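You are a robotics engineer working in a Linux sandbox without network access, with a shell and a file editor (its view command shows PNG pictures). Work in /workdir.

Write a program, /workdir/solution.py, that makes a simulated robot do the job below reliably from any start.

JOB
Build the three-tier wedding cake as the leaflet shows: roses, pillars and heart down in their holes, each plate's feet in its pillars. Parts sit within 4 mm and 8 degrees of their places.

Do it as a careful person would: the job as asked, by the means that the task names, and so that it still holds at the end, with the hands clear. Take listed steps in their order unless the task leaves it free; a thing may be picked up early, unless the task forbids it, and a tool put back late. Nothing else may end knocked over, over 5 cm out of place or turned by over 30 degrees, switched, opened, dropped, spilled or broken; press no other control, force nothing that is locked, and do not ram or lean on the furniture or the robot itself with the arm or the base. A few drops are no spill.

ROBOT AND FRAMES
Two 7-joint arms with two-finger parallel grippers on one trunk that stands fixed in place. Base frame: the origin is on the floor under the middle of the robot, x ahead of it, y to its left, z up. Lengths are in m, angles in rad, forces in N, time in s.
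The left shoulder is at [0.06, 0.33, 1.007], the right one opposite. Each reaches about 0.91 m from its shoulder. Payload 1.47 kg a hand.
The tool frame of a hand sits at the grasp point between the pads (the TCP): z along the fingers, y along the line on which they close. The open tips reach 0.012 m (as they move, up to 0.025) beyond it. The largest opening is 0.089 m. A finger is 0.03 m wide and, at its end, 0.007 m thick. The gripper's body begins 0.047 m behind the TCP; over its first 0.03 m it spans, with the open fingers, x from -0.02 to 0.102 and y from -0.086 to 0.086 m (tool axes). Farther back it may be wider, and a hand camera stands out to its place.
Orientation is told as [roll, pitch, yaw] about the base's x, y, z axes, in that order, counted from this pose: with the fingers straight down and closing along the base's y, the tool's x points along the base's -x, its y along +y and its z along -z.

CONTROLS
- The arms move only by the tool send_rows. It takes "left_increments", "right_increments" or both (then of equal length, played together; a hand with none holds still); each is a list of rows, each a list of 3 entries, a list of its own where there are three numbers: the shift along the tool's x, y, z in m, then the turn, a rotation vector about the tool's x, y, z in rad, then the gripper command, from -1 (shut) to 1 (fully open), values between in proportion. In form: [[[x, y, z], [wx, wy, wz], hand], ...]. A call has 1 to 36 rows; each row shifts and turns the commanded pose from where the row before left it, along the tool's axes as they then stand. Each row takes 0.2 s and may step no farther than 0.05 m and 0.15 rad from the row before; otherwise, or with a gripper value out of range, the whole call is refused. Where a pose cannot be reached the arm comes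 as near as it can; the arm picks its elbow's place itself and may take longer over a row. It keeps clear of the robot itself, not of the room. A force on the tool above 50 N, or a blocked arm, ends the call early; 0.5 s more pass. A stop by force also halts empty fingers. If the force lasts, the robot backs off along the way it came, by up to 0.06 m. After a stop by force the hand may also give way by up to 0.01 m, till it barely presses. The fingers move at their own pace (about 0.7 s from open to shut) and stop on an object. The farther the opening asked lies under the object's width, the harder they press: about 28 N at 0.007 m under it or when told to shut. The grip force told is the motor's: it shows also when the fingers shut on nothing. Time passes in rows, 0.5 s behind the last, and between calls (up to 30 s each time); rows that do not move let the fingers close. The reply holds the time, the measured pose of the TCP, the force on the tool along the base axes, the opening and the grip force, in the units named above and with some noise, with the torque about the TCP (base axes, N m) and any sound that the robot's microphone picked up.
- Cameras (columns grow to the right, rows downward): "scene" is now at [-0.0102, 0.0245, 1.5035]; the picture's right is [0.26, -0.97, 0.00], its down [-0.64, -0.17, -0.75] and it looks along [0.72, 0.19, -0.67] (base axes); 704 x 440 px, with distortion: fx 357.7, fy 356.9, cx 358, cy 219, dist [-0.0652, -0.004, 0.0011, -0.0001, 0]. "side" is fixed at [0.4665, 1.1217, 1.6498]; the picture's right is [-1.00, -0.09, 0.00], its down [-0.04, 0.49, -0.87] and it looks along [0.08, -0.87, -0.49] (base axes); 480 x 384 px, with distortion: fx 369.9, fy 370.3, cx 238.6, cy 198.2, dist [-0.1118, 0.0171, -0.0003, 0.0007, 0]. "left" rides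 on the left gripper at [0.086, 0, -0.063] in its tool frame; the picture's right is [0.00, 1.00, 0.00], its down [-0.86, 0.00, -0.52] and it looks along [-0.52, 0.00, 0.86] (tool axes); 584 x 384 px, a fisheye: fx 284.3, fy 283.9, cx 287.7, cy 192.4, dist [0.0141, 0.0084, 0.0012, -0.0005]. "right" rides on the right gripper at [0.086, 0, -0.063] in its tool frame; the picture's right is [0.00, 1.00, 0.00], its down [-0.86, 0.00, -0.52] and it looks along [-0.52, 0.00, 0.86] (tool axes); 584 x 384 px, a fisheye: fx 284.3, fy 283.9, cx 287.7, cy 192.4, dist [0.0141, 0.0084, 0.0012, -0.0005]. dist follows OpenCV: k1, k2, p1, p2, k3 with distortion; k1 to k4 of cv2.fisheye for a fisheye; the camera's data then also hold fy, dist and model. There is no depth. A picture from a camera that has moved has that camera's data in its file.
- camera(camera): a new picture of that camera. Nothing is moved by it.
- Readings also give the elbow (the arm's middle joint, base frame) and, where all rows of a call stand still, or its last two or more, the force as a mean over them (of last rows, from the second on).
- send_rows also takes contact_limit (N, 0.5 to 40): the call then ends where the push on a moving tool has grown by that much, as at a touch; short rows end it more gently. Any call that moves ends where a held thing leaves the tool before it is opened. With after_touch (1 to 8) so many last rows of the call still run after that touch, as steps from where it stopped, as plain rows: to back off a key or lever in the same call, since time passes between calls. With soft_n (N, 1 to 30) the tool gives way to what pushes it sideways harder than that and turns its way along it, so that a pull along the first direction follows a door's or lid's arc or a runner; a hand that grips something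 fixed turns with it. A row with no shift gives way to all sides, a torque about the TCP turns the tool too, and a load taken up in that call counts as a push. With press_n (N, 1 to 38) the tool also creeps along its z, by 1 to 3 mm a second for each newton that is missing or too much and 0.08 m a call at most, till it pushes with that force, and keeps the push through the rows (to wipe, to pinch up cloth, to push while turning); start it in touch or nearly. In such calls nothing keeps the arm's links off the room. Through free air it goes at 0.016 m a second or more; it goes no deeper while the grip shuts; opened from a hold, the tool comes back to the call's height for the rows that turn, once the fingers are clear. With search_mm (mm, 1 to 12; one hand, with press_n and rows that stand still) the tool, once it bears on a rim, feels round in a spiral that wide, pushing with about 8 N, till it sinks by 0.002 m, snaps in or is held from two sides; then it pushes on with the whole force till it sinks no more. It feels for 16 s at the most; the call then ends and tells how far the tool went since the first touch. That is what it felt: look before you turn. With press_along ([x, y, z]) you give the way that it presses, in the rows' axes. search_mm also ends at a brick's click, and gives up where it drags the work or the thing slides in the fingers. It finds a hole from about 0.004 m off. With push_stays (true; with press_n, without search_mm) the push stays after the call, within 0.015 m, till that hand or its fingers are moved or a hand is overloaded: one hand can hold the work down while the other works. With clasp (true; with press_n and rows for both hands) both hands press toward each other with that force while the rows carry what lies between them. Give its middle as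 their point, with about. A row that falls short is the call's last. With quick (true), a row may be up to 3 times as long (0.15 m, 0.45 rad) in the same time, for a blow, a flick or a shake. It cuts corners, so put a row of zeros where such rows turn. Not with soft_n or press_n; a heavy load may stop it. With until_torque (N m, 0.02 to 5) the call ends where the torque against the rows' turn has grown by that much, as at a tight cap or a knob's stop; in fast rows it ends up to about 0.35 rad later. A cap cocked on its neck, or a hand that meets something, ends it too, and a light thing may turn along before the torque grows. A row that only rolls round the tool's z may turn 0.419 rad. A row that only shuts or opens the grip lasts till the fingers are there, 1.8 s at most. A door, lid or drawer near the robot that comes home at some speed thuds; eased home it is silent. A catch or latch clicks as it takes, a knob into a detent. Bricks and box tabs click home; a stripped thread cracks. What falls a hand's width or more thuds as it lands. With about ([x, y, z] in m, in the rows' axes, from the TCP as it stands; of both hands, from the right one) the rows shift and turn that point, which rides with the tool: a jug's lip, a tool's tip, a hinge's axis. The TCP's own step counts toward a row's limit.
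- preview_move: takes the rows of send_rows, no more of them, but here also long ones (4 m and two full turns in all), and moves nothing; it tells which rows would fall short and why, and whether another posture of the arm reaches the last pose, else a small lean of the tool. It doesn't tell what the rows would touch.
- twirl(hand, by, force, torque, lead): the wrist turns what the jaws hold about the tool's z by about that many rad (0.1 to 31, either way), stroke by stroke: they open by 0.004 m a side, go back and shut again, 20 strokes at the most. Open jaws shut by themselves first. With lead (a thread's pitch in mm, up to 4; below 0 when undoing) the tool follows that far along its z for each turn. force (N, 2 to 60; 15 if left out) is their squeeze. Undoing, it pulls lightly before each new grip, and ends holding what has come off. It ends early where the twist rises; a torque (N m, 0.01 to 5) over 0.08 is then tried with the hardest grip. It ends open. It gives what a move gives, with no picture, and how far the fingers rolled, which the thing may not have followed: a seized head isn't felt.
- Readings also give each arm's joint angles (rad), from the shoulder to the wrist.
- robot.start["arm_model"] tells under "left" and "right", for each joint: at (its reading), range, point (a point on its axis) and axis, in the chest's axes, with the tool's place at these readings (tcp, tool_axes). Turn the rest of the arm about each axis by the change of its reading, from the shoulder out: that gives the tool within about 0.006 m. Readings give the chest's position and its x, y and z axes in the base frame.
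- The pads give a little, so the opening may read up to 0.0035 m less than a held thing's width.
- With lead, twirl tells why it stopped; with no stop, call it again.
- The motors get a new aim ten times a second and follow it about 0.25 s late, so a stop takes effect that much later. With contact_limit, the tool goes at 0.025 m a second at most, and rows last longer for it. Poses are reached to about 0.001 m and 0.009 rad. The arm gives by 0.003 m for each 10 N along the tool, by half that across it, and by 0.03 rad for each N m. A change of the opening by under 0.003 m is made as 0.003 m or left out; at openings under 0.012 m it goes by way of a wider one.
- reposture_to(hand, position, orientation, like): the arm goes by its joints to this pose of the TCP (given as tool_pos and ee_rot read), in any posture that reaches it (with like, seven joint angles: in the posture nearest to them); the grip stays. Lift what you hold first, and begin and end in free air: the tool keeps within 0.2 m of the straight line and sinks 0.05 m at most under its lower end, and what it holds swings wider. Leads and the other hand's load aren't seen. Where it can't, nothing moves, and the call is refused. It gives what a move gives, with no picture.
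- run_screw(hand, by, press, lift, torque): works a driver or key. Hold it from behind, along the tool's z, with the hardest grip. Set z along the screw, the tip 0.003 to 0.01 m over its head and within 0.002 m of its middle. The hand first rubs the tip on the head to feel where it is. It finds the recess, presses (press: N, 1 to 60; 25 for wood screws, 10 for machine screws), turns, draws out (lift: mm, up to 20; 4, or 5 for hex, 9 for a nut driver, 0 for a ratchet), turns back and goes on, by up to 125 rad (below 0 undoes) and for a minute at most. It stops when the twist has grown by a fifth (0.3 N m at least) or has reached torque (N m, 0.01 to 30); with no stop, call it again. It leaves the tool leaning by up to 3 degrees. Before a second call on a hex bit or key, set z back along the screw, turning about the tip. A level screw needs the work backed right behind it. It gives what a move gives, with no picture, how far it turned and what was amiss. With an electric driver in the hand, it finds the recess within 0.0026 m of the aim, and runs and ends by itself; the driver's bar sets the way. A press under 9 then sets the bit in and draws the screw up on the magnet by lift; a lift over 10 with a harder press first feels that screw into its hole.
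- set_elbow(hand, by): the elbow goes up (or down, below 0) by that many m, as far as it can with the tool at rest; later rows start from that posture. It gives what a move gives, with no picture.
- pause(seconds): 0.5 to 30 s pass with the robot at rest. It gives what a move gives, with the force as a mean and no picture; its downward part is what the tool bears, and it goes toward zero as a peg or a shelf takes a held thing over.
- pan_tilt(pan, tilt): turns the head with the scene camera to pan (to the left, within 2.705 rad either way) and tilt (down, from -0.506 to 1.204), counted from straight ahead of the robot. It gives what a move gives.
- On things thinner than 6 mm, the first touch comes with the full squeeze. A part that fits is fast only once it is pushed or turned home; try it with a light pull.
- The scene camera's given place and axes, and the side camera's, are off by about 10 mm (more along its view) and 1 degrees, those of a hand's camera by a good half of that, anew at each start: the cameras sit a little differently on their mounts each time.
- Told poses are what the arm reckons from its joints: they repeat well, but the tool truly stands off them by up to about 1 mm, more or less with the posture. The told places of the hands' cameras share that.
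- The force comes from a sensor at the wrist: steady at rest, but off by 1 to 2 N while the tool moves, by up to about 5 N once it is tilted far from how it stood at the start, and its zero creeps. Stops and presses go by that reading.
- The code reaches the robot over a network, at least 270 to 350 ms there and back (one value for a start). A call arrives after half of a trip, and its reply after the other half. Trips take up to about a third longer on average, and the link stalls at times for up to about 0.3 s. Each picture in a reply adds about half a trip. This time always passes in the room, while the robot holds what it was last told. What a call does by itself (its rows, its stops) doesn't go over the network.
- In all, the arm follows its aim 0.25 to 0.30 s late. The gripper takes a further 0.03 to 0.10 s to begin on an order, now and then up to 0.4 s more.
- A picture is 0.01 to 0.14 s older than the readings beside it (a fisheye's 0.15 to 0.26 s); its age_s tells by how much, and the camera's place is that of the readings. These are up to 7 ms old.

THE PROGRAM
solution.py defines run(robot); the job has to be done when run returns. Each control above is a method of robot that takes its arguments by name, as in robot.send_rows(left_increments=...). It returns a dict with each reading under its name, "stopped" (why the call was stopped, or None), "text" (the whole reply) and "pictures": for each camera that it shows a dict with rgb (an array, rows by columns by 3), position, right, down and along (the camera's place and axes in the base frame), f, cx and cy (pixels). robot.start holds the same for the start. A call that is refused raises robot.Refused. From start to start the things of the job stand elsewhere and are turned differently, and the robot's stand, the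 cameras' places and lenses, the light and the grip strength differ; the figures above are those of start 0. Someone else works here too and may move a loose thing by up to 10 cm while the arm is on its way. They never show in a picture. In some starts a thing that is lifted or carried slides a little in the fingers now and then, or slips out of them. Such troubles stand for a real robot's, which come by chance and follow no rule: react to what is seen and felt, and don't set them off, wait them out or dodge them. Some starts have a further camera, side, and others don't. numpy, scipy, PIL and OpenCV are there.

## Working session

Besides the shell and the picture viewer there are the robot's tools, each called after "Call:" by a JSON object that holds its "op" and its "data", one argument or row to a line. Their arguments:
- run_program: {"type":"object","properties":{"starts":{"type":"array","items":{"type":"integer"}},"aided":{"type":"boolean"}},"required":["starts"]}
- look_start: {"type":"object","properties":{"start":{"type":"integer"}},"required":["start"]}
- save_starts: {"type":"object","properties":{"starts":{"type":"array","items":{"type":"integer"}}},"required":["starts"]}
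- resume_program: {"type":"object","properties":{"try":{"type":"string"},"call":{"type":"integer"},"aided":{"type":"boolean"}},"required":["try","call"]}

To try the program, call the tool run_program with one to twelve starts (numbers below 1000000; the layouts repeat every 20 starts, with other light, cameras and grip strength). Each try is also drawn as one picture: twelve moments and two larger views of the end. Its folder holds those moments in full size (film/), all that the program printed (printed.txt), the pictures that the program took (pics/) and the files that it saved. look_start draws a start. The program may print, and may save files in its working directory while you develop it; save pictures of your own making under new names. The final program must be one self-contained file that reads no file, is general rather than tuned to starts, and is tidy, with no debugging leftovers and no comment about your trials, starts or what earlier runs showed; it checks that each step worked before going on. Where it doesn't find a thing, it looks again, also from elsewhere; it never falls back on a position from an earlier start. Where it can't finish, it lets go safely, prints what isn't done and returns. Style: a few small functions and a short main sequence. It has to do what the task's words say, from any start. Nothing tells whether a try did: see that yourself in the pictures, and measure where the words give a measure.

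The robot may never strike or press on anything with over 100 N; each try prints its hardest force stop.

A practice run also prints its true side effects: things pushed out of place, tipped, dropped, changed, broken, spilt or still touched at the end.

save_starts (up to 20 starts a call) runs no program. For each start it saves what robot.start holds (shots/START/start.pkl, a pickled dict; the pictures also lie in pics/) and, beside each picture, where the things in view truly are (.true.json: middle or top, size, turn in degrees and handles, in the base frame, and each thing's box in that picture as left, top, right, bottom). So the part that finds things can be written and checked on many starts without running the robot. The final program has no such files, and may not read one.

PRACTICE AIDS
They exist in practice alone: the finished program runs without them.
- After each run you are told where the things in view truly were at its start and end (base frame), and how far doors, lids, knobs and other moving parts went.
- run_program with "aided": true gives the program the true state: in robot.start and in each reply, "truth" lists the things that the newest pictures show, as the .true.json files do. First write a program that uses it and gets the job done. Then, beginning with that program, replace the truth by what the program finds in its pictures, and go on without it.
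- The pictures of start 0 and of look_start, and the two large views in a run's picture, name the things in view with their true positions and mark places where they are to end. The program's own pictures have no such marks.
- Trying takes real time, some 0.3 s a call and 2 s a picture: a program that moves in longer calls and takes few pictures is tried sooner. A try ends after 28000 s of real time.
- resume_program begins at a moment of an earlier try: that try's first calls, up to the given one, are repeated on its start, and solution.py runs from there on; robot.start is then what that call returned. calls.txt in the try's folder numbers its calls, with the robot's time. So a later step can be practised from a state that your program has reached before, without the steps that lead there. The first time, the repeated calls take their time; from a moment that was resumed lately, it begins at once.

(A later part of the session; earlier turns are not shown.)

```bash
cd /workdir && cat src/d_work.py src/e_tier.py src/z_dev.py
```

```text
# ---------------------------------------------------------------- survey

def overview(hand, attempt):
    """Three pictures of the hand's half of the table, from other places at each attempt."""
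    views, shift = [], (0.0, 0.0, 0.0) if attempt == 0 else 0.035 * level(2.4 * attempt) + 0.02 * UP
    for x, y, heading in ((0.60, 0.42, 0), (0.58, 0.29, 0), (0.57, 0.15, -10)):
        place = np.array([x, y * hand.side, USUAL_WORK_HEIGHT + 0.15]) + shift
        hand.travel((place, aim(radians(heading) * hand.side, radians(57))))
        views.append(hand.look())
    return views


def first_found(findings, name):
    found = next(filter(None, findings), None)
    if found is None:
        raise Trouble(f"the {name} was not found")
    return found


def circle_tier(hand, tier):
    """Pictures of the bottom tier from several sides; the last shows the fingertips against its icing."""
    heading = hand.heading_to(tier.at)
    poses = [facing(tier.at, aim(heading, radians(tilt), radians(roll) * hand.side), distance, up, aside * hand.side)
             for tilt, roll, distance, up, aside in ((55, 0, 0.27, 8, 28), (60, 35, 0.23, 8, 0), (60, -35, 0.23, 8, 0),
                                                     (75, 0, 0.26, 0, 0), (55, 0, 0.27, 8, -28))]
    poses.append(facing(tier.at - 0.035 * tier.axes[:, 0], aim(tier.yaw, radians(60)), 0.19, up=-8))
    hand.travel(poses[0])
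    views = [hand.look()]
    for pose in poses[1:]:
        hand.move(pose)
        views.append(hand.look())
    hand.move(hand.raised(0.04))
    return views


def calibrate(hand, views):
    """Learns the camera's mounting and the arm's offset from the bottom tier's holes and the fingertips."""
    scene, points = hand.scene, table_grid(USUAL_WORK_HEIGHT, 0.001)
    tier = first_found((search_tier(view, BOTTOM, points) for view in views[::-1]), BOTTOM.name)
    views = views + circle_tier(hand, tier)
    hand.white += np.median(views[-1].colours(grid(tier.at + 0.03 * tier.axes[:, 0], 0.03, 0.002)), axis=(0, 1))
    seen = [(view, search_tier(view, BOTTOM, grid(tier.at, 0.14, 0.001), tier.yaw)) for view in views]
    sightings = [s for view, rough in seen if rough for s in sight_holes(view, rough)]
    if len(sightings) < 25:
        raise Trouble(f"the {hand.name} camera could not be calibrated")
    tier = fit_mount(hand, tier, sightings)
    sightings = [s for view in views for s in sight_holes(view, tier, 0.003)]
    tier = fit_mount(hand, tier, sightings, (views[-1], *sight_fingertips(views[-1])))
    bottom = scene.tiers.setdefault(BOTTOM, tier)
    log(hand.name, "bottom", tier.at, np.degrees(tier.yaw), "offset", (bottom.at - tier.at) * 1e3)  # DEV
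    if norm(bottom.at - tier.at) > 0.006:
        bottom.settle(tier)  # it was moved since the other hand saw it
    hand.offset, hand.calibrated = bottom.at - tier.at, True
    hand.goal, scene.mat = (hand.goal[0] + hand.offset, hand.goal[1]), bottom.at[2] - BOTTOM.height


def find_tiers(views, scene):
    """Finds the tiers that still stand on the table."""
    bottom, riser_top = scene.tiers[BOTTOM], scene.mat + RISER_HEIGHT
    empty = min(6, len(bottom.holes()[0]) - len(bottom.pegs))
    if empty > 2:
        points = table_grid(bottom.at[2], 0.001)
        seen = next(filter(None, (search_tier(view, BOTTOM, points, bottom.yaw, empty) for view in views[::-1])), bottom)
        if norm((seen.at - bottom.at)[:2]) > 0.005 and abs(seen.at[2] - bottom.at[2]) < 0.01:
            bottom.settle(Tier(BOTTOM, np.r_[seen.at[:2], bottom.at[2]], seen.yaw))
    if not scene.is_placed(MIDDLE):
        points = table_grid(riser_top + MIDDLE.height, 0.001)
        scene.tiers[MIDDLE] = first_found((search_tier(view, MIDDLE, points, bottom.yaw) for view in views), MIDDLE.name)
        scene.tiers[MIDDLE].at[2] = riser_top + MIDDLE.height
    if not scene.is_placed(TOP):
        others = [bottom, scene.tiers[MIDDLE]]
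        scene.tiers[TOP] = first_found([search_top_tier(views, riser_top + TOP.height, others)], TOP.name)
    scene.stands += [(*tier.at[:2], 0.035, riser_top) for tier in scene.tiers.values() if not tier.placed]
    log("tiers", *[t.at for t in scene.tiers.values()])  # DEV


def find_pegs(views, scene):
    """Finds the pegs that still stand in their holders."""
    seat, scene.pegs = scene.mat + HOLDER_HEIGHT, []
    for kind in PEG_KINDS:
        taken = [(t.at, t.kind.cake) for t in scene.tiers.values()] + [(p.at, p.kind.radius) for p in scene.pegs]
        scene.pegs += search_pegs(views, kind, seat, scene.left_over(kind), taken)
    scene.stands += [(*peg.at[:2], 0.038, seat) for peg in scene.pegs]


def survey(hands, scene, attempt):
    """Looks over the table with both hands and finds all that is not yet built in."""
    views = []
    for hand in hands:
        hand.set_gap(0.0)
        if attempt == 0:
            hand.unfold()
    for hand in hands:
        views += overview(hand, attempt)
        if not hand.calibrated:
            calibrate(hand, views[-3:])
        hand.rest()
    find_tiers(views, scene)
    find_pegs(views, scene)


# ---------------------------------------------------------------- pegs

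PEG_AHEAD = 0.011  # a peg is held this far ahead of the TCP, at the fingers' lowest corner
Grip = namedtuple("Grip", "hand pick put")


def peg_pose(kind, seat, axes):
    return seat + kind.grip * UP - PEG_AHEAD * level(bearing(axes[:, 2])), axes


def peg_gap(kind):
    return 2 * kind.radius + 0.011


def nearer_first(hands, place):
    return sorted(hands, key=lambda hand: norm(place - hand.arm.shoulder))


def best_axes(hand, peg, seat, tilt, headings):
    """Cost and tool axes of the roomiest reachable way to hold a peg at a seat, or None."""
    options = []
    for heading in headings:
        axes = aim(heading, tilt)
        gaps = hand.gaps(peg_pose(peg.kind, seat, axes), peg_gap(peg.kind), peg)
        if gaps.min() > 0.001:
            options.append((np.clip(0.008 - gaps, 0, None).max(initial=0, where=gaps > 0.0032) * 100
                            + abs(heading - hand.heading_to(seat)), axes))
    options.sort(key=lambda option: option[0])
    return next((o for o in options[:4] if hand.arm.posture(*peg_pose(peg.kind, seat, o[1])) is not None), None)


def plan_grip(hands, peg, hole, yaw):
    """Chooses the hand and the tool's axes for taking a peg and for putting it in."""
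    def headings(hand, seat, facing_yaw):
        return [facing_yaw] if peg.kind is HEART else hand.heading_to(seat) + radians(np.arange(-42, 43, 6))

    for hand in nearer_first(hands, peg.at):
        for tilt in radians((57, 52, 62, 47)):
            pick = best_axes(hand, peg, peg.at, tilt, headings(hand, peg.at, peg.yaw))
            put = pick and best_axes(hand, peg, hole, tilt, headings(hand, hole, yaw))
            if put:
                log("plan", hand.name, np.degrees([tilt, bearing(pick[1][:, 2]), bearing(put[1][:, 2])]), pick[0], put[0])  # DEV
                return Grip(hand, pick[1], put[1])
    raise Trouble(f"no hand can bring the {peg.kind.name} to its hole")


def above(hand, kind, seat, axes):
    """The pose with the camera straight over a peg and the fingers clear of it."""
    camera = axes @ (CAMERA_AT + [-0.86 * hand.mount[1] - 0.52 * hand.mount[2], hand.mount[0], 0])
    return seat + (kind.height + 0.038) * UP - camera * [1, 1, 0], axes


def look_for_peg(hand, kind, near, axes):
    """The place and yaw of a peg seen from above, at a second look from higher up if need be."""
    place, _ = above(hand, kind, near, axes)
    for rise in (0.0, 0.025):
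        if norm(place + rise * UP - hand.goal[0]) > 0.002:
            hand.move((np.r_[hand.goal[0][:2], place[2] + rise], axes), (place + rise * UP, axes), step=0.012)
        found = centre_peg(hand.look(), kind, near)
        if found:
            return found
    raise Trouble(f"the {kind.name} does not stand where it should")


def holds(hand, kind):
    return abs(hand.gap - 2 * kind.radius) < 0.006


def take_peg(hand, peg, axes):
    """Looks at the peg from above, grips it and draws it out. Returns its seat in the tool frame."""
    kind = peg.kind
    hand.travel(above(hand, kind, peg.at, axes))
    hand.set_gap(peg_gap(kind))
    peg.at, peg.yaw = look_for_peg(hand, kind, peg.at, axes)
    axes = axes if kind is not HEART else turned((peg.yaw - bearing(axes[:, 2])) * UP) @ axes
    place, _ = peg_pose(kind, peg.at, axes)
    hand.move((np.r_[place[:2], hand.goal[0][2] - 0.005], axes), (place, axes), step=0.012)
    hand.set_gap(0.0)
    if not holds(hand, kind):
        raise Trouble(f"the {kind.name} was not gripped")
    hand.look()  # DEV
    seat = hand.axes.T @ (peg.at - hand.place) * [1, 0, 1]
    hand.load = peg
    hand.load_points = seat + box_points((-0.008, 0.008), (-0.008, 0.008), (-kind.pin, 0.0)) @ axes
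    hand.move(hand.raised(kind.pin + 0.012), step=0.01)
    return seat


def sight_hole(hand, tier, number, seat, axes):
    """Brings the held peg before a hole of the tier and returns where that hole is seen."""
    seated = tier.holes()[0][number] - axes @ seat
    start = seated - 0.075 * level(bearing(axes[:, 2]))
    rise = next(rise for rise in np.arange(hand.load.kind.pin + 0.012, 0.5, 0.005) if all(
        hand.gaps((place + rise * UP, axes), hand.gap).min() > 0.01 for place in np.linspace(start, seated, 6)))
    hand.travel((start + rise * UP, axes))
    sightings = [s for s in sight_holes(hand.look(), tier) if s[1] not in tier.pegs]
    if not sightings:
        raise Trouble(f"the {tier.kind.name}'s holes are not where they were")
    seen = fit_tier(tier, sightings, np.array([0.005, 0.005, 0.0005, 1e-4, 1e-4, 0.01]))
    log("refresh", len(sightings), (seen.at - tier.at) * 1e3, np.degrees(seen.yaw), misfit(seen, sightings).round(1))  # DEV
    return seen.holes()[0][number]


def probe_offsets():
    """Places to try around a hole, nearest first."""
    rings = ((0.0, 1), (0.003, 6), (0.0057, 12), (0.0084, 18))
    return [radius * level(2 * np.pi * (i / count - 0.25)) for radius, count in rings for i in range(count)]


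def push_peg(hand, kind, seated):
    """Lowers the held peg, yielding to the hole's chamfer. Returns how far it stays short of its seat."""
    (place, axes), free, short = seated, hand.force, kind.pin
    for limit in (2.5, 4.0, 5.0, 5.0, 5.0):
        hand.follow(between(hand.goal, (place - 0.001 * UP, axes), 0.0015, 1), contact_limit=limit)
        gain, short = short - (hand.place[2] - place[2]), hand.place[2] - place[2]
        log("probe", kind.name, (place - seated[0]) * 1e3, "short", short * 1e3, hand.force - free)  # DEV
        if short < 0.005 or gain < (0.002 if limit < 3 else 0.0005):
            break
        push = (hand.force - free) * [1, 1, 0]
        give = 0.0006 * push / max(1.0, norm(push) / 1.5)
        place = place + give
        hand.follow([(hand.goal[0] + give, axes)])
    return short


def insert_peg(hand, kind, seated):
    """Brings the held peg down into its hole, feeling around where it meets the rim, and lets go."""
    place, axes = seated
    for offset in probe_offsets():
        over = place + offset + (kind.pin + 0.005) * UP
        height = max(over[2], hand.goal[0][2] - 0.001)
        hand.move((np.r_[hand.goal[0][:2], height], axes), (np.r_[over[:2], height], axes), (over, axes), step=0.02)
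        log("try", offset * 1e3)  # DEV
        short = push_peg(hand, kind, (place + offset, axes))
        if not holds(hand, kind):
            raise Trouble(f"the {kind.name} slipped out of the fingers")
        if short < kind.pin / 2:
            hand.release(peg_gap(kind))
            return
    raise Trouble(f"the {kind.name} did not go into its hole")


def place_peg(hands, peg, tier, number):
    """Moves a peg into the tier's hole of this number, or else back into its holder."""
    kind = peg.kind
    log("=== peg", kind.name, peg.at, "->", tier.holes()[0][number])  # DEV
    hand, pick, put = plan_grip(hands, peg, tier.holes()[0][number], tier.yaw)
    hands[hand is hands[0]].rest()
    seat = take_peg(hand, peg, pick)
    try:
        hole = sight_hole(hand, tier, number, seat, put)
        insert_peg(hand, kind, (hole - put @ seat, put))
    except Trouble:
        if holds(hand, kind):
            hand.travel((peg.at - pick @ seat + (kind.pin + 0.012) * UP, pick))
            insert_peg(hand, kind, (peg.at - pick @ seat, pick))
        raise
    hand.scene.pegs.remove(peg)
    if norm(look_for_peg(hand, kind, hole, put)[0] - hole) > 0.006:
        raise Trouble(f"the {kind.name} does not stand in its hole")
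    tier.pegs[number] = kind


def fill_holes(hands, tier, kinds):
    """Puts pegs into the holes given as {number: kind}, the holes farthest from the hand first."""
    def spare(kind):
        pegs = [peg for peg in hands[0].scene.pegs if peg.kind is kind]
        return first_found(sorted(pegs, key=lambda peg: norm(peg.at - tier.at)), kind.name)

    def distance(number):
        return norm(tier.holes()[0][number] - nearer_first(hands, spare(kinds[number]).at)[0].arm.shoulder)

    for number in sorted(kinds.keys() - tier.pegs.keys(), key=distance, reverse=True):
        place_peg(hands, spare(kinds[number]), tier, number)
    checkpoint(hands, kinds[max(kinds)].name)  # DEV


# ---------------------------------------------------------------- tiers

SLOWLY = dict(step=0.004, turn=0.04)
HOVER = 0.012  # how far over its seat a tier is lined up


class Rim:
    """The place on a standing tier's plate where a hand takes it, and the hand's poses there.

    The riser is so low that the hand has to come in steeply, with the fingers passing beside the cake.
    """

    BITE = 0.027  # how far the lower finger's inner edge reaches past the rim
    STEEP, GAP = radians(34), 0.0267
    LEAN = radians(16.5)  # of a tier that rests on its riser's edge and the mat

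    def __init__(self, hand, tier):
        self.side, self.heading = hand.side, -hand.side * radians(32)
        plate, cake = tier.kind.plate, tier.kind.cake + 0.0024
        reach = self.BITE * np.cos(self.STEEP) + self.GAP * np.sin(self.STEEP)
        slant = np.arccos((plate ** 2 + reach ** 2 - cake ** 2) / (2 * plate * reach))
        self.inward = level(self.heading - self.side * slant)
        self.beside = level(self.heading - self.side * np.pi / 2)
        self.span = plate + tier.kind.riser - 0.003
        self.edge = tier.at - tier.kind.height * UP + (self.span - plate) * self.inward + 0.002 * self.beside
        self.tipped = np.arcsin(0.026 / self.span)
        self.leaning = self.span - 2 * plate + RISER_HEIGHT / np.sin(self.LEAN)
        self.slide = self.push = self.swing = 0.0  # of the plate, and of the fingers on the plate

    def pose(self, gap=PLATE_THICKNESS, pitch=0.0, tip=0.0, under=0.0):
        """The lower finger under the rim, with the plate tipped over the riser's far edge."""
        tipped = turned(np.cross(UP, self.inward) * tip)
        rim = self.edge - (self.span - self.slide - self.push) * tipped @ self.inward - under * UP
        axes = tipped @ aim(self.heading - self.side * self.swing, np.pi / 2 - pitch, -self.side * np.pi / 2)
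        return rim - axes @ [-FINGER_HALF_WIDTH, -self.side * gap / 2, tip_length(gap) - self.BITE], axes


def watch(hand, target):
    """Takes up a pose that shows a tier's top at this place."""
    hand.travel(facing(target, aim(hand.heading_to(target), radians(52)), 0.21, up=13))
    hand.set_gap(0.0)


def measure_tier(view, tier, loose=False):
    """A tier's pose from a view of it. Only a loose one may lean or stand at another height."""
    rough = search_tier(view, tier.kind, grid(tier.at, 0.11, 0.001), tier.yaw) if tier.kind.pillars else None
    if rough:
        tier = shifted(tier, np.r_[(rough.at - tier.at) * [1, 1, loose], 0, 0, rough.yaw - tier.yaw])
    rise, lean = (0.005, 0.05) if loose and rough else (0.0002, 1e-4)
    for within in (0.007 if rough else 0.02, 0.004):
        sightings = sight_holes(view, tier, within)
        if not sightings:
            raise Trouble(f"the {tier.kind.name} is not where it should be")
        tier = fit_tier(tier, sightings, np.array([0.01, 0.01, rise, lean, lean, 0.05]))
    if not tier.kind.pillars:
        tier.axes = turned((garland_yaw(view, tier) - tier.yaw) * UP) @ tier.axes
    log("measured", tier.kind.name, tier.at, np.degrees(turn_of(tier.axes)), len(sightings), abs(misfit(tier, sightings)).max())  # DEV
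    return tier


def measure_sockets(view, below, pillar):
    """The middle of the four pillars' tops."""
    shifts = grid(pillar.height * UP, 0.026, 0.0003)
    score = np.mean([socket_score(view, pillar, hole + shifts) for hole in below.pillar_holes()], axis=0)
    value, shift = peak(score * (norm(shifts[..., :2], axis=-1) < 0.01), shifts)
    log("sockets", value, shift * 1e3)  # DEV
    if value < 0.35:
        raise Trouble(f"the {pillar.name}s are not where they should be")
    return below.at + shift


def pinch_rim(hand, rim):
    """Brings the fingers over and under the rim, shuts them and tips the tier up."""
    place, axes = rim.pose(rim.GAP, rim.STEEP, under=0.0015)
    outside = place - 0.027 * rim.beside
    hand.set_gap(rim.GAP)
    hand.travel((outside + 0.1 * UP, axes))
    hand.move((outside, axes), step=0.015)
    hand.move((place, axes), step=0.003)
    hand.look()  # DEV
    hand.set_gap(0.0)
    hand.move(rim.pose(tip=rim.tipped), **SLOWLY)


def slide_tier(hand, rim, lean):
    """Slides the tipped tier over its riser's edge till it leans on the mat, or back again."""
    for part, tip in ((0.5, radians(15)), (1.0, rim.LEAN) if lean else (0.0, rim.tipped)):
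        rim.slide = part * rim.leaning
        hand.move(rim.pose(tip=tip), **SLOWLY)


def deepen_bite(hand, rim):
    """Takes the leaning tier's rim again over its whole width, till a trial lift leaves it firm."""
    for push in (0.008, 0.011, 0.014):
        poses = []
        for rim.push, rim.swing in np.linspace((rim.push, rim.swing), (push, radians(12)), 4):
            poses.append(rim.pose(0.012, radians(3), rim.LEAN, under=0.0025))
        hand.opening = 0.012
        hand.move(*poses, step=0.002, turn=0.025)
        hand.opening = 0.0
        hand.move(rim.pose(tip=rim.LEAN))
        hand.move(rim.pose(tip=radians(9), under=-0.02), **SLOWLY)
        log("NOTE bite", push, hand.gap) if push > 0.008 or hand.gap > 0.0042 else None  # DEV
        if hand.gap < 0.0044:
            return
        hand.move(rim.pose(tip=rim.LEAN), **SLOWLY)


def lift_tier(hand, tier, rim):
    """Lifts the pinched tier level. Returns where it is likely to be then."""
    if tier.kind is MIDDLE:
        slide_tier(hand, rim, lean=True)
        deepen_bite(hand, rim)
    hand.move(rim.pose(under=-0.05), **SLOWLY)
    if not 0.002 < hand.gap < 0.0052:
        hand.look()  # DEV
        hand.move(rim.pose(tip=rim.LEAN if rim.slide else rim.tipped), **SLOWLY)
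        raise Trouble(f"the {tier.kind.name} is not held firmly")
    lifted = Tier(tier.kind, tier.at + (rim.slide + rim.push + 0.008) * rim.inward + 0.05 * UP,
                  tier.yaw + hand.side * radians(6))
    radius, height = tier.kind.plate, tier.kind.height
    outline = box_points((-radius, radius), (-radius, radius), (-height - FOOT_LENGTH, -height))
    outline = lifted.at + outline[norm(outline[:, :2], axis=1) < radius + 0.005]
    hand.load, hand.load_points = tier, (outline - hand.place) @ hand.axes
    return lifted


def put_back(hand, rim):
    """Stands the tier on its riser again and draws the fingers out."""
    if hand.load:
        hand.carry(rim.pose(under=-0.05))
        hand.move(rim.pose(tip=rim.LEAN if rim.slide else rim.tipped), **SLOWLY)
    if rim.slide:
        rim.push = 0.004
        slide_tier(hand, rim, lean=False)
    hand.release(rim.GAP)
    hand.move(rim.pose(rim.GAP, rim.STEEP), **SLOWLY)
    hand.move((hand.goal[0] - 0.03 * rim.inward, hand.goal[1]), step=0.006)


def bringing(hand, tier, goal, rise):
    """The hand's pose that brings the tier it holds to so far over a goal."""
    turn = goal.axes @ tier.axes.T
    return goal.at + rise * UP - turn @ (tier.at - hand.goal[0]), turn @ hand.goal[1]


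def hover_tier(hand, helper, goal, over_hand):
    """Steers the held tier to just over a goal by the other hand's camera.

    A single hole doesn't tell its height; that is taken to be `over_hand` above the hand's.
    """
    for _ in range(2):
        expected = Tier(goal.kind, np.r_[goal.at[:2], hand.place[2] + over_hand], goal.yaw)
        seen = measure_tier(helper.look(), expected, loose=True)
        log("  held", (hand.axes.T @ (seen.at - hand.place) * 1e3).round(1))  # DEV
        hand.move(bringing(hand, seen, goal, HOVER), step=0.004, turn=0.02)


def seat_tier(hand, helper, lifted, goal):
    """Lowers the held tier's feet into the sockets and lets go. Returns the tier as it is seen then."""
    hand.carry(bringing(hand, lifted, goal, 2 * HOVER))
    hand.look()  # DEV
    over_hand = goal.kind.height - PLATE_THICKNESS / 2
    for offset in probe_offsets()[:1] + probe_offsets()[:13]:
        hover_tier(hand, helper, shifted(goal, np.r_[offset, 0, 0, 0]), over_hand)
        hovering = hand.goal
        hand.follow(between(hovering, hand.raised(-HOVER - 0.003), 0.001, 1), contact_limit=4)
        short = hand.place[2] - hovering[0][2] + HOVER
        log("tier down", short * 1e3)  # DEV
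        if short < FOOT_LENGTH / 2:
            hand.set_gap(0.014)
            seen = measure_tier(helper.look(), goal, loose=True)
            log("tier error", (seen.at - goal.at) * 1e3)  # DEV
            if norm(seen.at - goal.at) < 0.0035 and norm(turn_of(seen.axes @ goal.axes.T)[:2]) < radians(1.5):
                return seen
            hand.set_gap(0.0)
        elif short > FOOT_LENGTH - 0.001:  # the feet stand on the pillars' rims, which tells their height
            over_hand -= min(short - FOOT_LENGTH - 0.0005, 0.003)
        hand.move(hovering, **SLOWLY)
    raise Trouble(f"the {goal.kind.name}'s feet did not go into the pillars")


def place_tier(hands, tier, below, pillar):
    """Stands a tier on the pillars of the one below, or else back on its riser."""
    if tier.placed:
        return
    log("=== tier", tier.kind.name)  # DEV
    hand, helper = nearer_first(hands, tier.at)
    watch(hand, tier.at)
    watch(helper, below.at + (pillar.height + tier.kind.height - 0.005) * UP)
    goal = Tier(tier.kind, measure_sockets(helper.look(), below, pillar) + tier.kind.height * UP, below.yaw)
    tier.settle(measure_tier(hand.look(), tier))
    rim = Rim(hand, tier)
    pinch_rim(hand, rim)
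    try:
        seen = seat_tier(hand, helper, lift_tier(hand, tier, rim), goal)
    except Trouble:
        put_back(hand, rim)
        raise
    tier.settle(seen)
    tier.at[2], tier.placed = goal.at[2], True
    hand.release(0.014)
    outward = level(bearing(hand.place - tier.at))
    hand.move((hand.goal[0] + 0.05 * outward, hand.goal[1]), step=0.008)
    if norm(measure_tier(helper.look(), tier, loose=True).at - tier.at) > 0.004:
        raise Trouble(f"the {tier.kind.name} shifted as the hand left it")
    checkpoint(hands, tier.kind.name)  # DEV


# ---------------------------------------------------------------- the job

ATTEMPTS = 6


def build(hands, scene):
    """The leaflet's steps in their order. Steps that are done already are passed over."""
    bottom, middle, top = (scene.tiers[kind] for kind in (BOTTOM, MIDDLE, TOP))
    fill_holes(hands, bottom, {0: RED, 1: PINK, 2: PINK, 3: PINK, 4: PINK})
    fill_holes(hands, bottom, dict.fromkeys(range(5, 9), LONG))
    place_tier(hands, middle, bottom, LONG)
    fill_holes(hands, middle, dict.fromkeys(range(4), YELLOW))
    fill_holes(hands, middle, dict.fromkeys(range(4, 8), SHORT))
    place_tier(hands, top, middle, SHORT)
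    fill_holes(hands, top, {0: HEART})


def withdraw(robot, hands):
    """Opens the fingers a little and takes both hands away."""
    for hand in hands:
        with suppress(Trouble, robot.Refused):
            hand.release(max(hand.opening, hand.gap + 0.01))
            hand.rest(back_out=0.04)


def report(scene):
    undone = [f"{scene.left_over(kind)} x {kind.name}" for kind in PEG_KINDS if scene.left_over(kind)]
    undone += [kind.name for kind in (MIDDLE, TOP) if not scene.is_placed(kind)]
    print("Not in place: " + ", ".join(undone) if undone else "The cake is built.")


def run(robot):
    if RESUME: return run_resumed(robot)  # DEV
    scene = Scene()
    hands = [Hand(robot, name, scene) for name in ("left", "right")]
    for attempt in range(ATTEMPTS):
        try:
            survey(hands, scene, attempt)
            build(hands, scene)
            break
        except (Trouble, robot.Refused) as trouble:
            print("Trouble:", trouble)
            log("TROUBLE", trouble)  # DEV
            for hand in hands: hand.look()  # DEV
            robot.camera(camera="scene")  # DEV
        finally:
            withdraw(robot, hands)
    report(scene)


import pickle  # DEV
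np.set_printoptions(precision=4, suppress=True, linewidth=220)  # DEV
KEPT = [0]  # DEV
def log(*a):  # DEV
    with open("log.txt", "a") as f: print(*[round(float(x), 4) if isinstance(x, (float, np.floating)) else x for x in a], file=f)  # DEV
def keep(hand, view):  # DEV
    KEPT[0] += 1; log("   picture", KEPT[0], hand.name)  # DEV
    pickle.dump(dict(picture=view.picture, name=hand.name, pose=hand.pose, gap=hand.gap, mount=hand.mount, offset=hand.offset, white=hand.white), open("v%03d.pkl" % KEPT[0], "wb"))  # DEV
RESUME = None  # DEV
def checkpoint(hands, name):  # DEV
    sc = hands[0].scene  # DEV
    d = dict(mat=sc.mat, stands=sc.stands, tiers=[(t.kind.name, t.at, t.axes, t.placed, {n: k.name for n, k in t.pegs.items()}) for t in sc.tiers.values()], pegs=[(p.kind.name, p.at, p.yaw) for p in sc.pegs],  # DEV
             hands=[(h.mount, h.offset, h.white, h.opening, h.arm.__dict__) for h in hands])  # DEV
    pickle.dump(d, open("state_%s.pkl" % name.replace(" ", "_"), "wb")); log("CHECKPOINT", name, max(h.reply["clock"] for h in hands))  # DEV
def resumed(robot):  # DEV
    import base64; d = pickle.loads(base64.b64decode(RESUME)); sc = Scene(); sc.mat, sc.stands = d["mat"], d["stands"]  # DEV
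    K = {k.name: k for k in (RED, PINK, YELLOW, LONG, SHORT, HEART, BOTTOM, MIDDLE, TOP)}  # DEV
    for n, at, axes, placed, pegs in d["tiers"]: t = sc.tiers[K[n]] = Tier(K[n], at, 0); t.axes, t.placed, t.pegs = axes, placed, {i: K[k] for i, k in pegs.items()}  # DEV
    for n, at, yaw in d["pegs"]: p = Peg(K[n], at); p.yaw = yaw; sc.pegs.append(p)  # DEV
    hands, reply = [], robot.pause(seconds=0.5)  # DEV
    for name, (mount, offset, white, opening, arm) in zip(("left", "right"), d["hands"]):  # DEV
        h = Hand.__new__(Hand); h.robot, h.name, h.scene, h.mount, h.offset, h.white, h.opening = robot, name, sc, mount, offset, white, opening  # DEV
        h.calibrated = True; h.arm = Arm.__new__(Arm); h.arm.__dict__ = arm; h.side = h.arm.side; h.load, h.load_points = None, np.zeros((0, 3)); h.read(reply); h.goal = h.pose; hands.append(h)  # DEV
    return hands  # DEV
def run_resumed(robot):  # DEV
    hands = resumed(robot); scene = hands[0].scene  # DEV
    for attempt in range(ATTEMPTS):  # DEV
        try:  # DEV
            if attempt: survey(hands, scene, attempt)  # DEV
            build(hands, scene); break  # DEV
        except (Trouble, robot.Refused) as trouble:  # DEV
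            print("Trouble:", trouble); log("TROUBLE", trouble)  # DEV
            for hand in hands: hand.look()  # DEV
            robot.camera(camera="scene")  # DEV
        finally:  # DEV
            withdraw(robot, hands)  # DEV
    report(scene)  # DEV
```

```bash
cd /workdir && ls runs | tail -30; ls runs/029_start51; ls runs/029_start51/film; cat dev/ends.py; cat dev/sum.py
```

```text
025_start31
025_start32
025_start33
025_start34
026_start27
027_start21
027_start28
027_start30
027_start35
027_start36
027_start37
027_start38
027_start39
027_start40
027_start43
027_start44
027_start45
028_start35
029_start28
029_start35
029_start46
029_start47
029_start48
029_start49
029_start50
029_start51
029_start52
029_start53
029_start54
029_start55
calls.txt
film
film.png
log.txt
pics
printed.txt
solution.py
state_heart.pkl
state_long_pillar.pkl
state_middle_tier.pkl
state_pink_rose.pkl
state_short_pillar.pkl
state_top_tier.pkl
state_yellow_rose.pkl
v001.pkl
v002.pkl
v003.pkl
v004.pkl
v005.pkl
v006.pkl
v007.pkl
v008.pkl
v009.pkl
v010.pkl
v011.pkl
v012.pkl
v013.pkl
v014.pkl
v015.pkl
v016.pkl
v017.pkl
v018.pkl
v019.pkl
v020.pkl
v021.pkl
v022.pkl
v023.pkl
v024.pkl
v025.pkl
v026.pkl
v027.pkl
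v028.pkl
v029.pkl
v030.pkl
v031.pkl
v032.pkl
v033.pkl
v034.pkl
v035.pkl
v036.pkl
v037.pkl
v038.pkl
v039.pkl
v040.pkl
v041.pkl
v042.pkl
v043.pkl
v044.pkl
v045.pkl
v046.pkl
v047.pkl
v048.pkl
v049.pkl
v050.pkl
v051.pkl
v052.pkl
v053.pkl
v054.pkl
v055.pkl
v056.pkl
v057.pkl
v058.pkl
v059.pkl
v060.pkl
v061.pkl
v062.pkl
v063.pkl
v064.pkl
v065.pkl
v066.pkl
v067.pkl
v068.pkl
v069.pkl
v070.pkl
v071.pkl
v072.pkl
v073.pkl
v074.pkl
v075.pkl
v076.pkl
v077.pkl
v078.pkl
v079.pkl
v080.pkl
v081.pkl
v082.pkl
v083.pkl
v084.pkl
v085.pkl
v086.pkl
v087.pkl
v088.pkl
v089.pkl
v090.pkl
v091.pkl
v092.pkl
v093.pkl
v094.pkl
v095.pkl
v096.pkl
v097.pkl
v098.pkl
v099.pkl
v100.pkl
v101.pkl
v102.pkl
v103.pkl
v104.pkl
v105.pkl
v106.pkl
v107.pkl
v108.pkl
v109.pkl
v110.pkl
v111.pkl
v112.pkl
v113.pkl
v114.pkl
v115.pkl
v116.pkl
00_0s.png
01_35s.png
02_71s.png
03_99s.png
04_145s.png
05_210s.png
06_293s.png
07_408s.png
08_560s.png
09_656s.png
10_734s.png
11_815s.png
import sys,glob,cv2,numpy as np
ds=sorted(glob.glob('/workdir/runs/%s_start*'%sys.argv[1]), key=lambda d:int(d.split('start')[1]))
print(sorted(x.split('/')[-1] for x in glob.glob(ds[0]+'/film/*')))
import sys,glob,re
for d in sorted(glob.glob('/workdir/runs/%s_start*'%sys.argv[1]), key=lambda d:int(d.split('start')[1])):
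    L=open(d+'/log.txt').read().split('\n'); out=[]; cur=None
    for l in L:
        if l.startswith('=== peg'): cur=[l.split()[2][0].upper()+':']; out.append(cur)
        elif l.startswith('=== tier'): cur=['T:']; out.append(cur)
        elif l.startswith('try') and cur and len(cur)>1: cur.append('/')
        elif l.startswith('probe'): cur.append('%d,'%round(float(re.search(r'\] short (\S+)',l).group(1))))
        elif l.startswith('tier down'): cur.append('dn%.1f'%float(l.split()[-1]))
        elif l.startswith('tier error'): cur.append('err'+','.join('%.1f'%float(x) for x in l[12:].strip('[] ').split()))
        elif re.match(r'TROUBLE|REFUSED|route falls|AGAIN|NOTE',l): out.append(['<'+l[:70]+'>']); cur=[''];out.append(cur)
        elif 'held thing left' in l: out.append(['<SLIP>']); cur=[''];out.append(cur)
    print(d.split('start')[1], ' '.join(''.join(c).rstrip(',') for c in out if not re.fullmatch(r'[A-Z]:-?[012],',''.join(c))))
```

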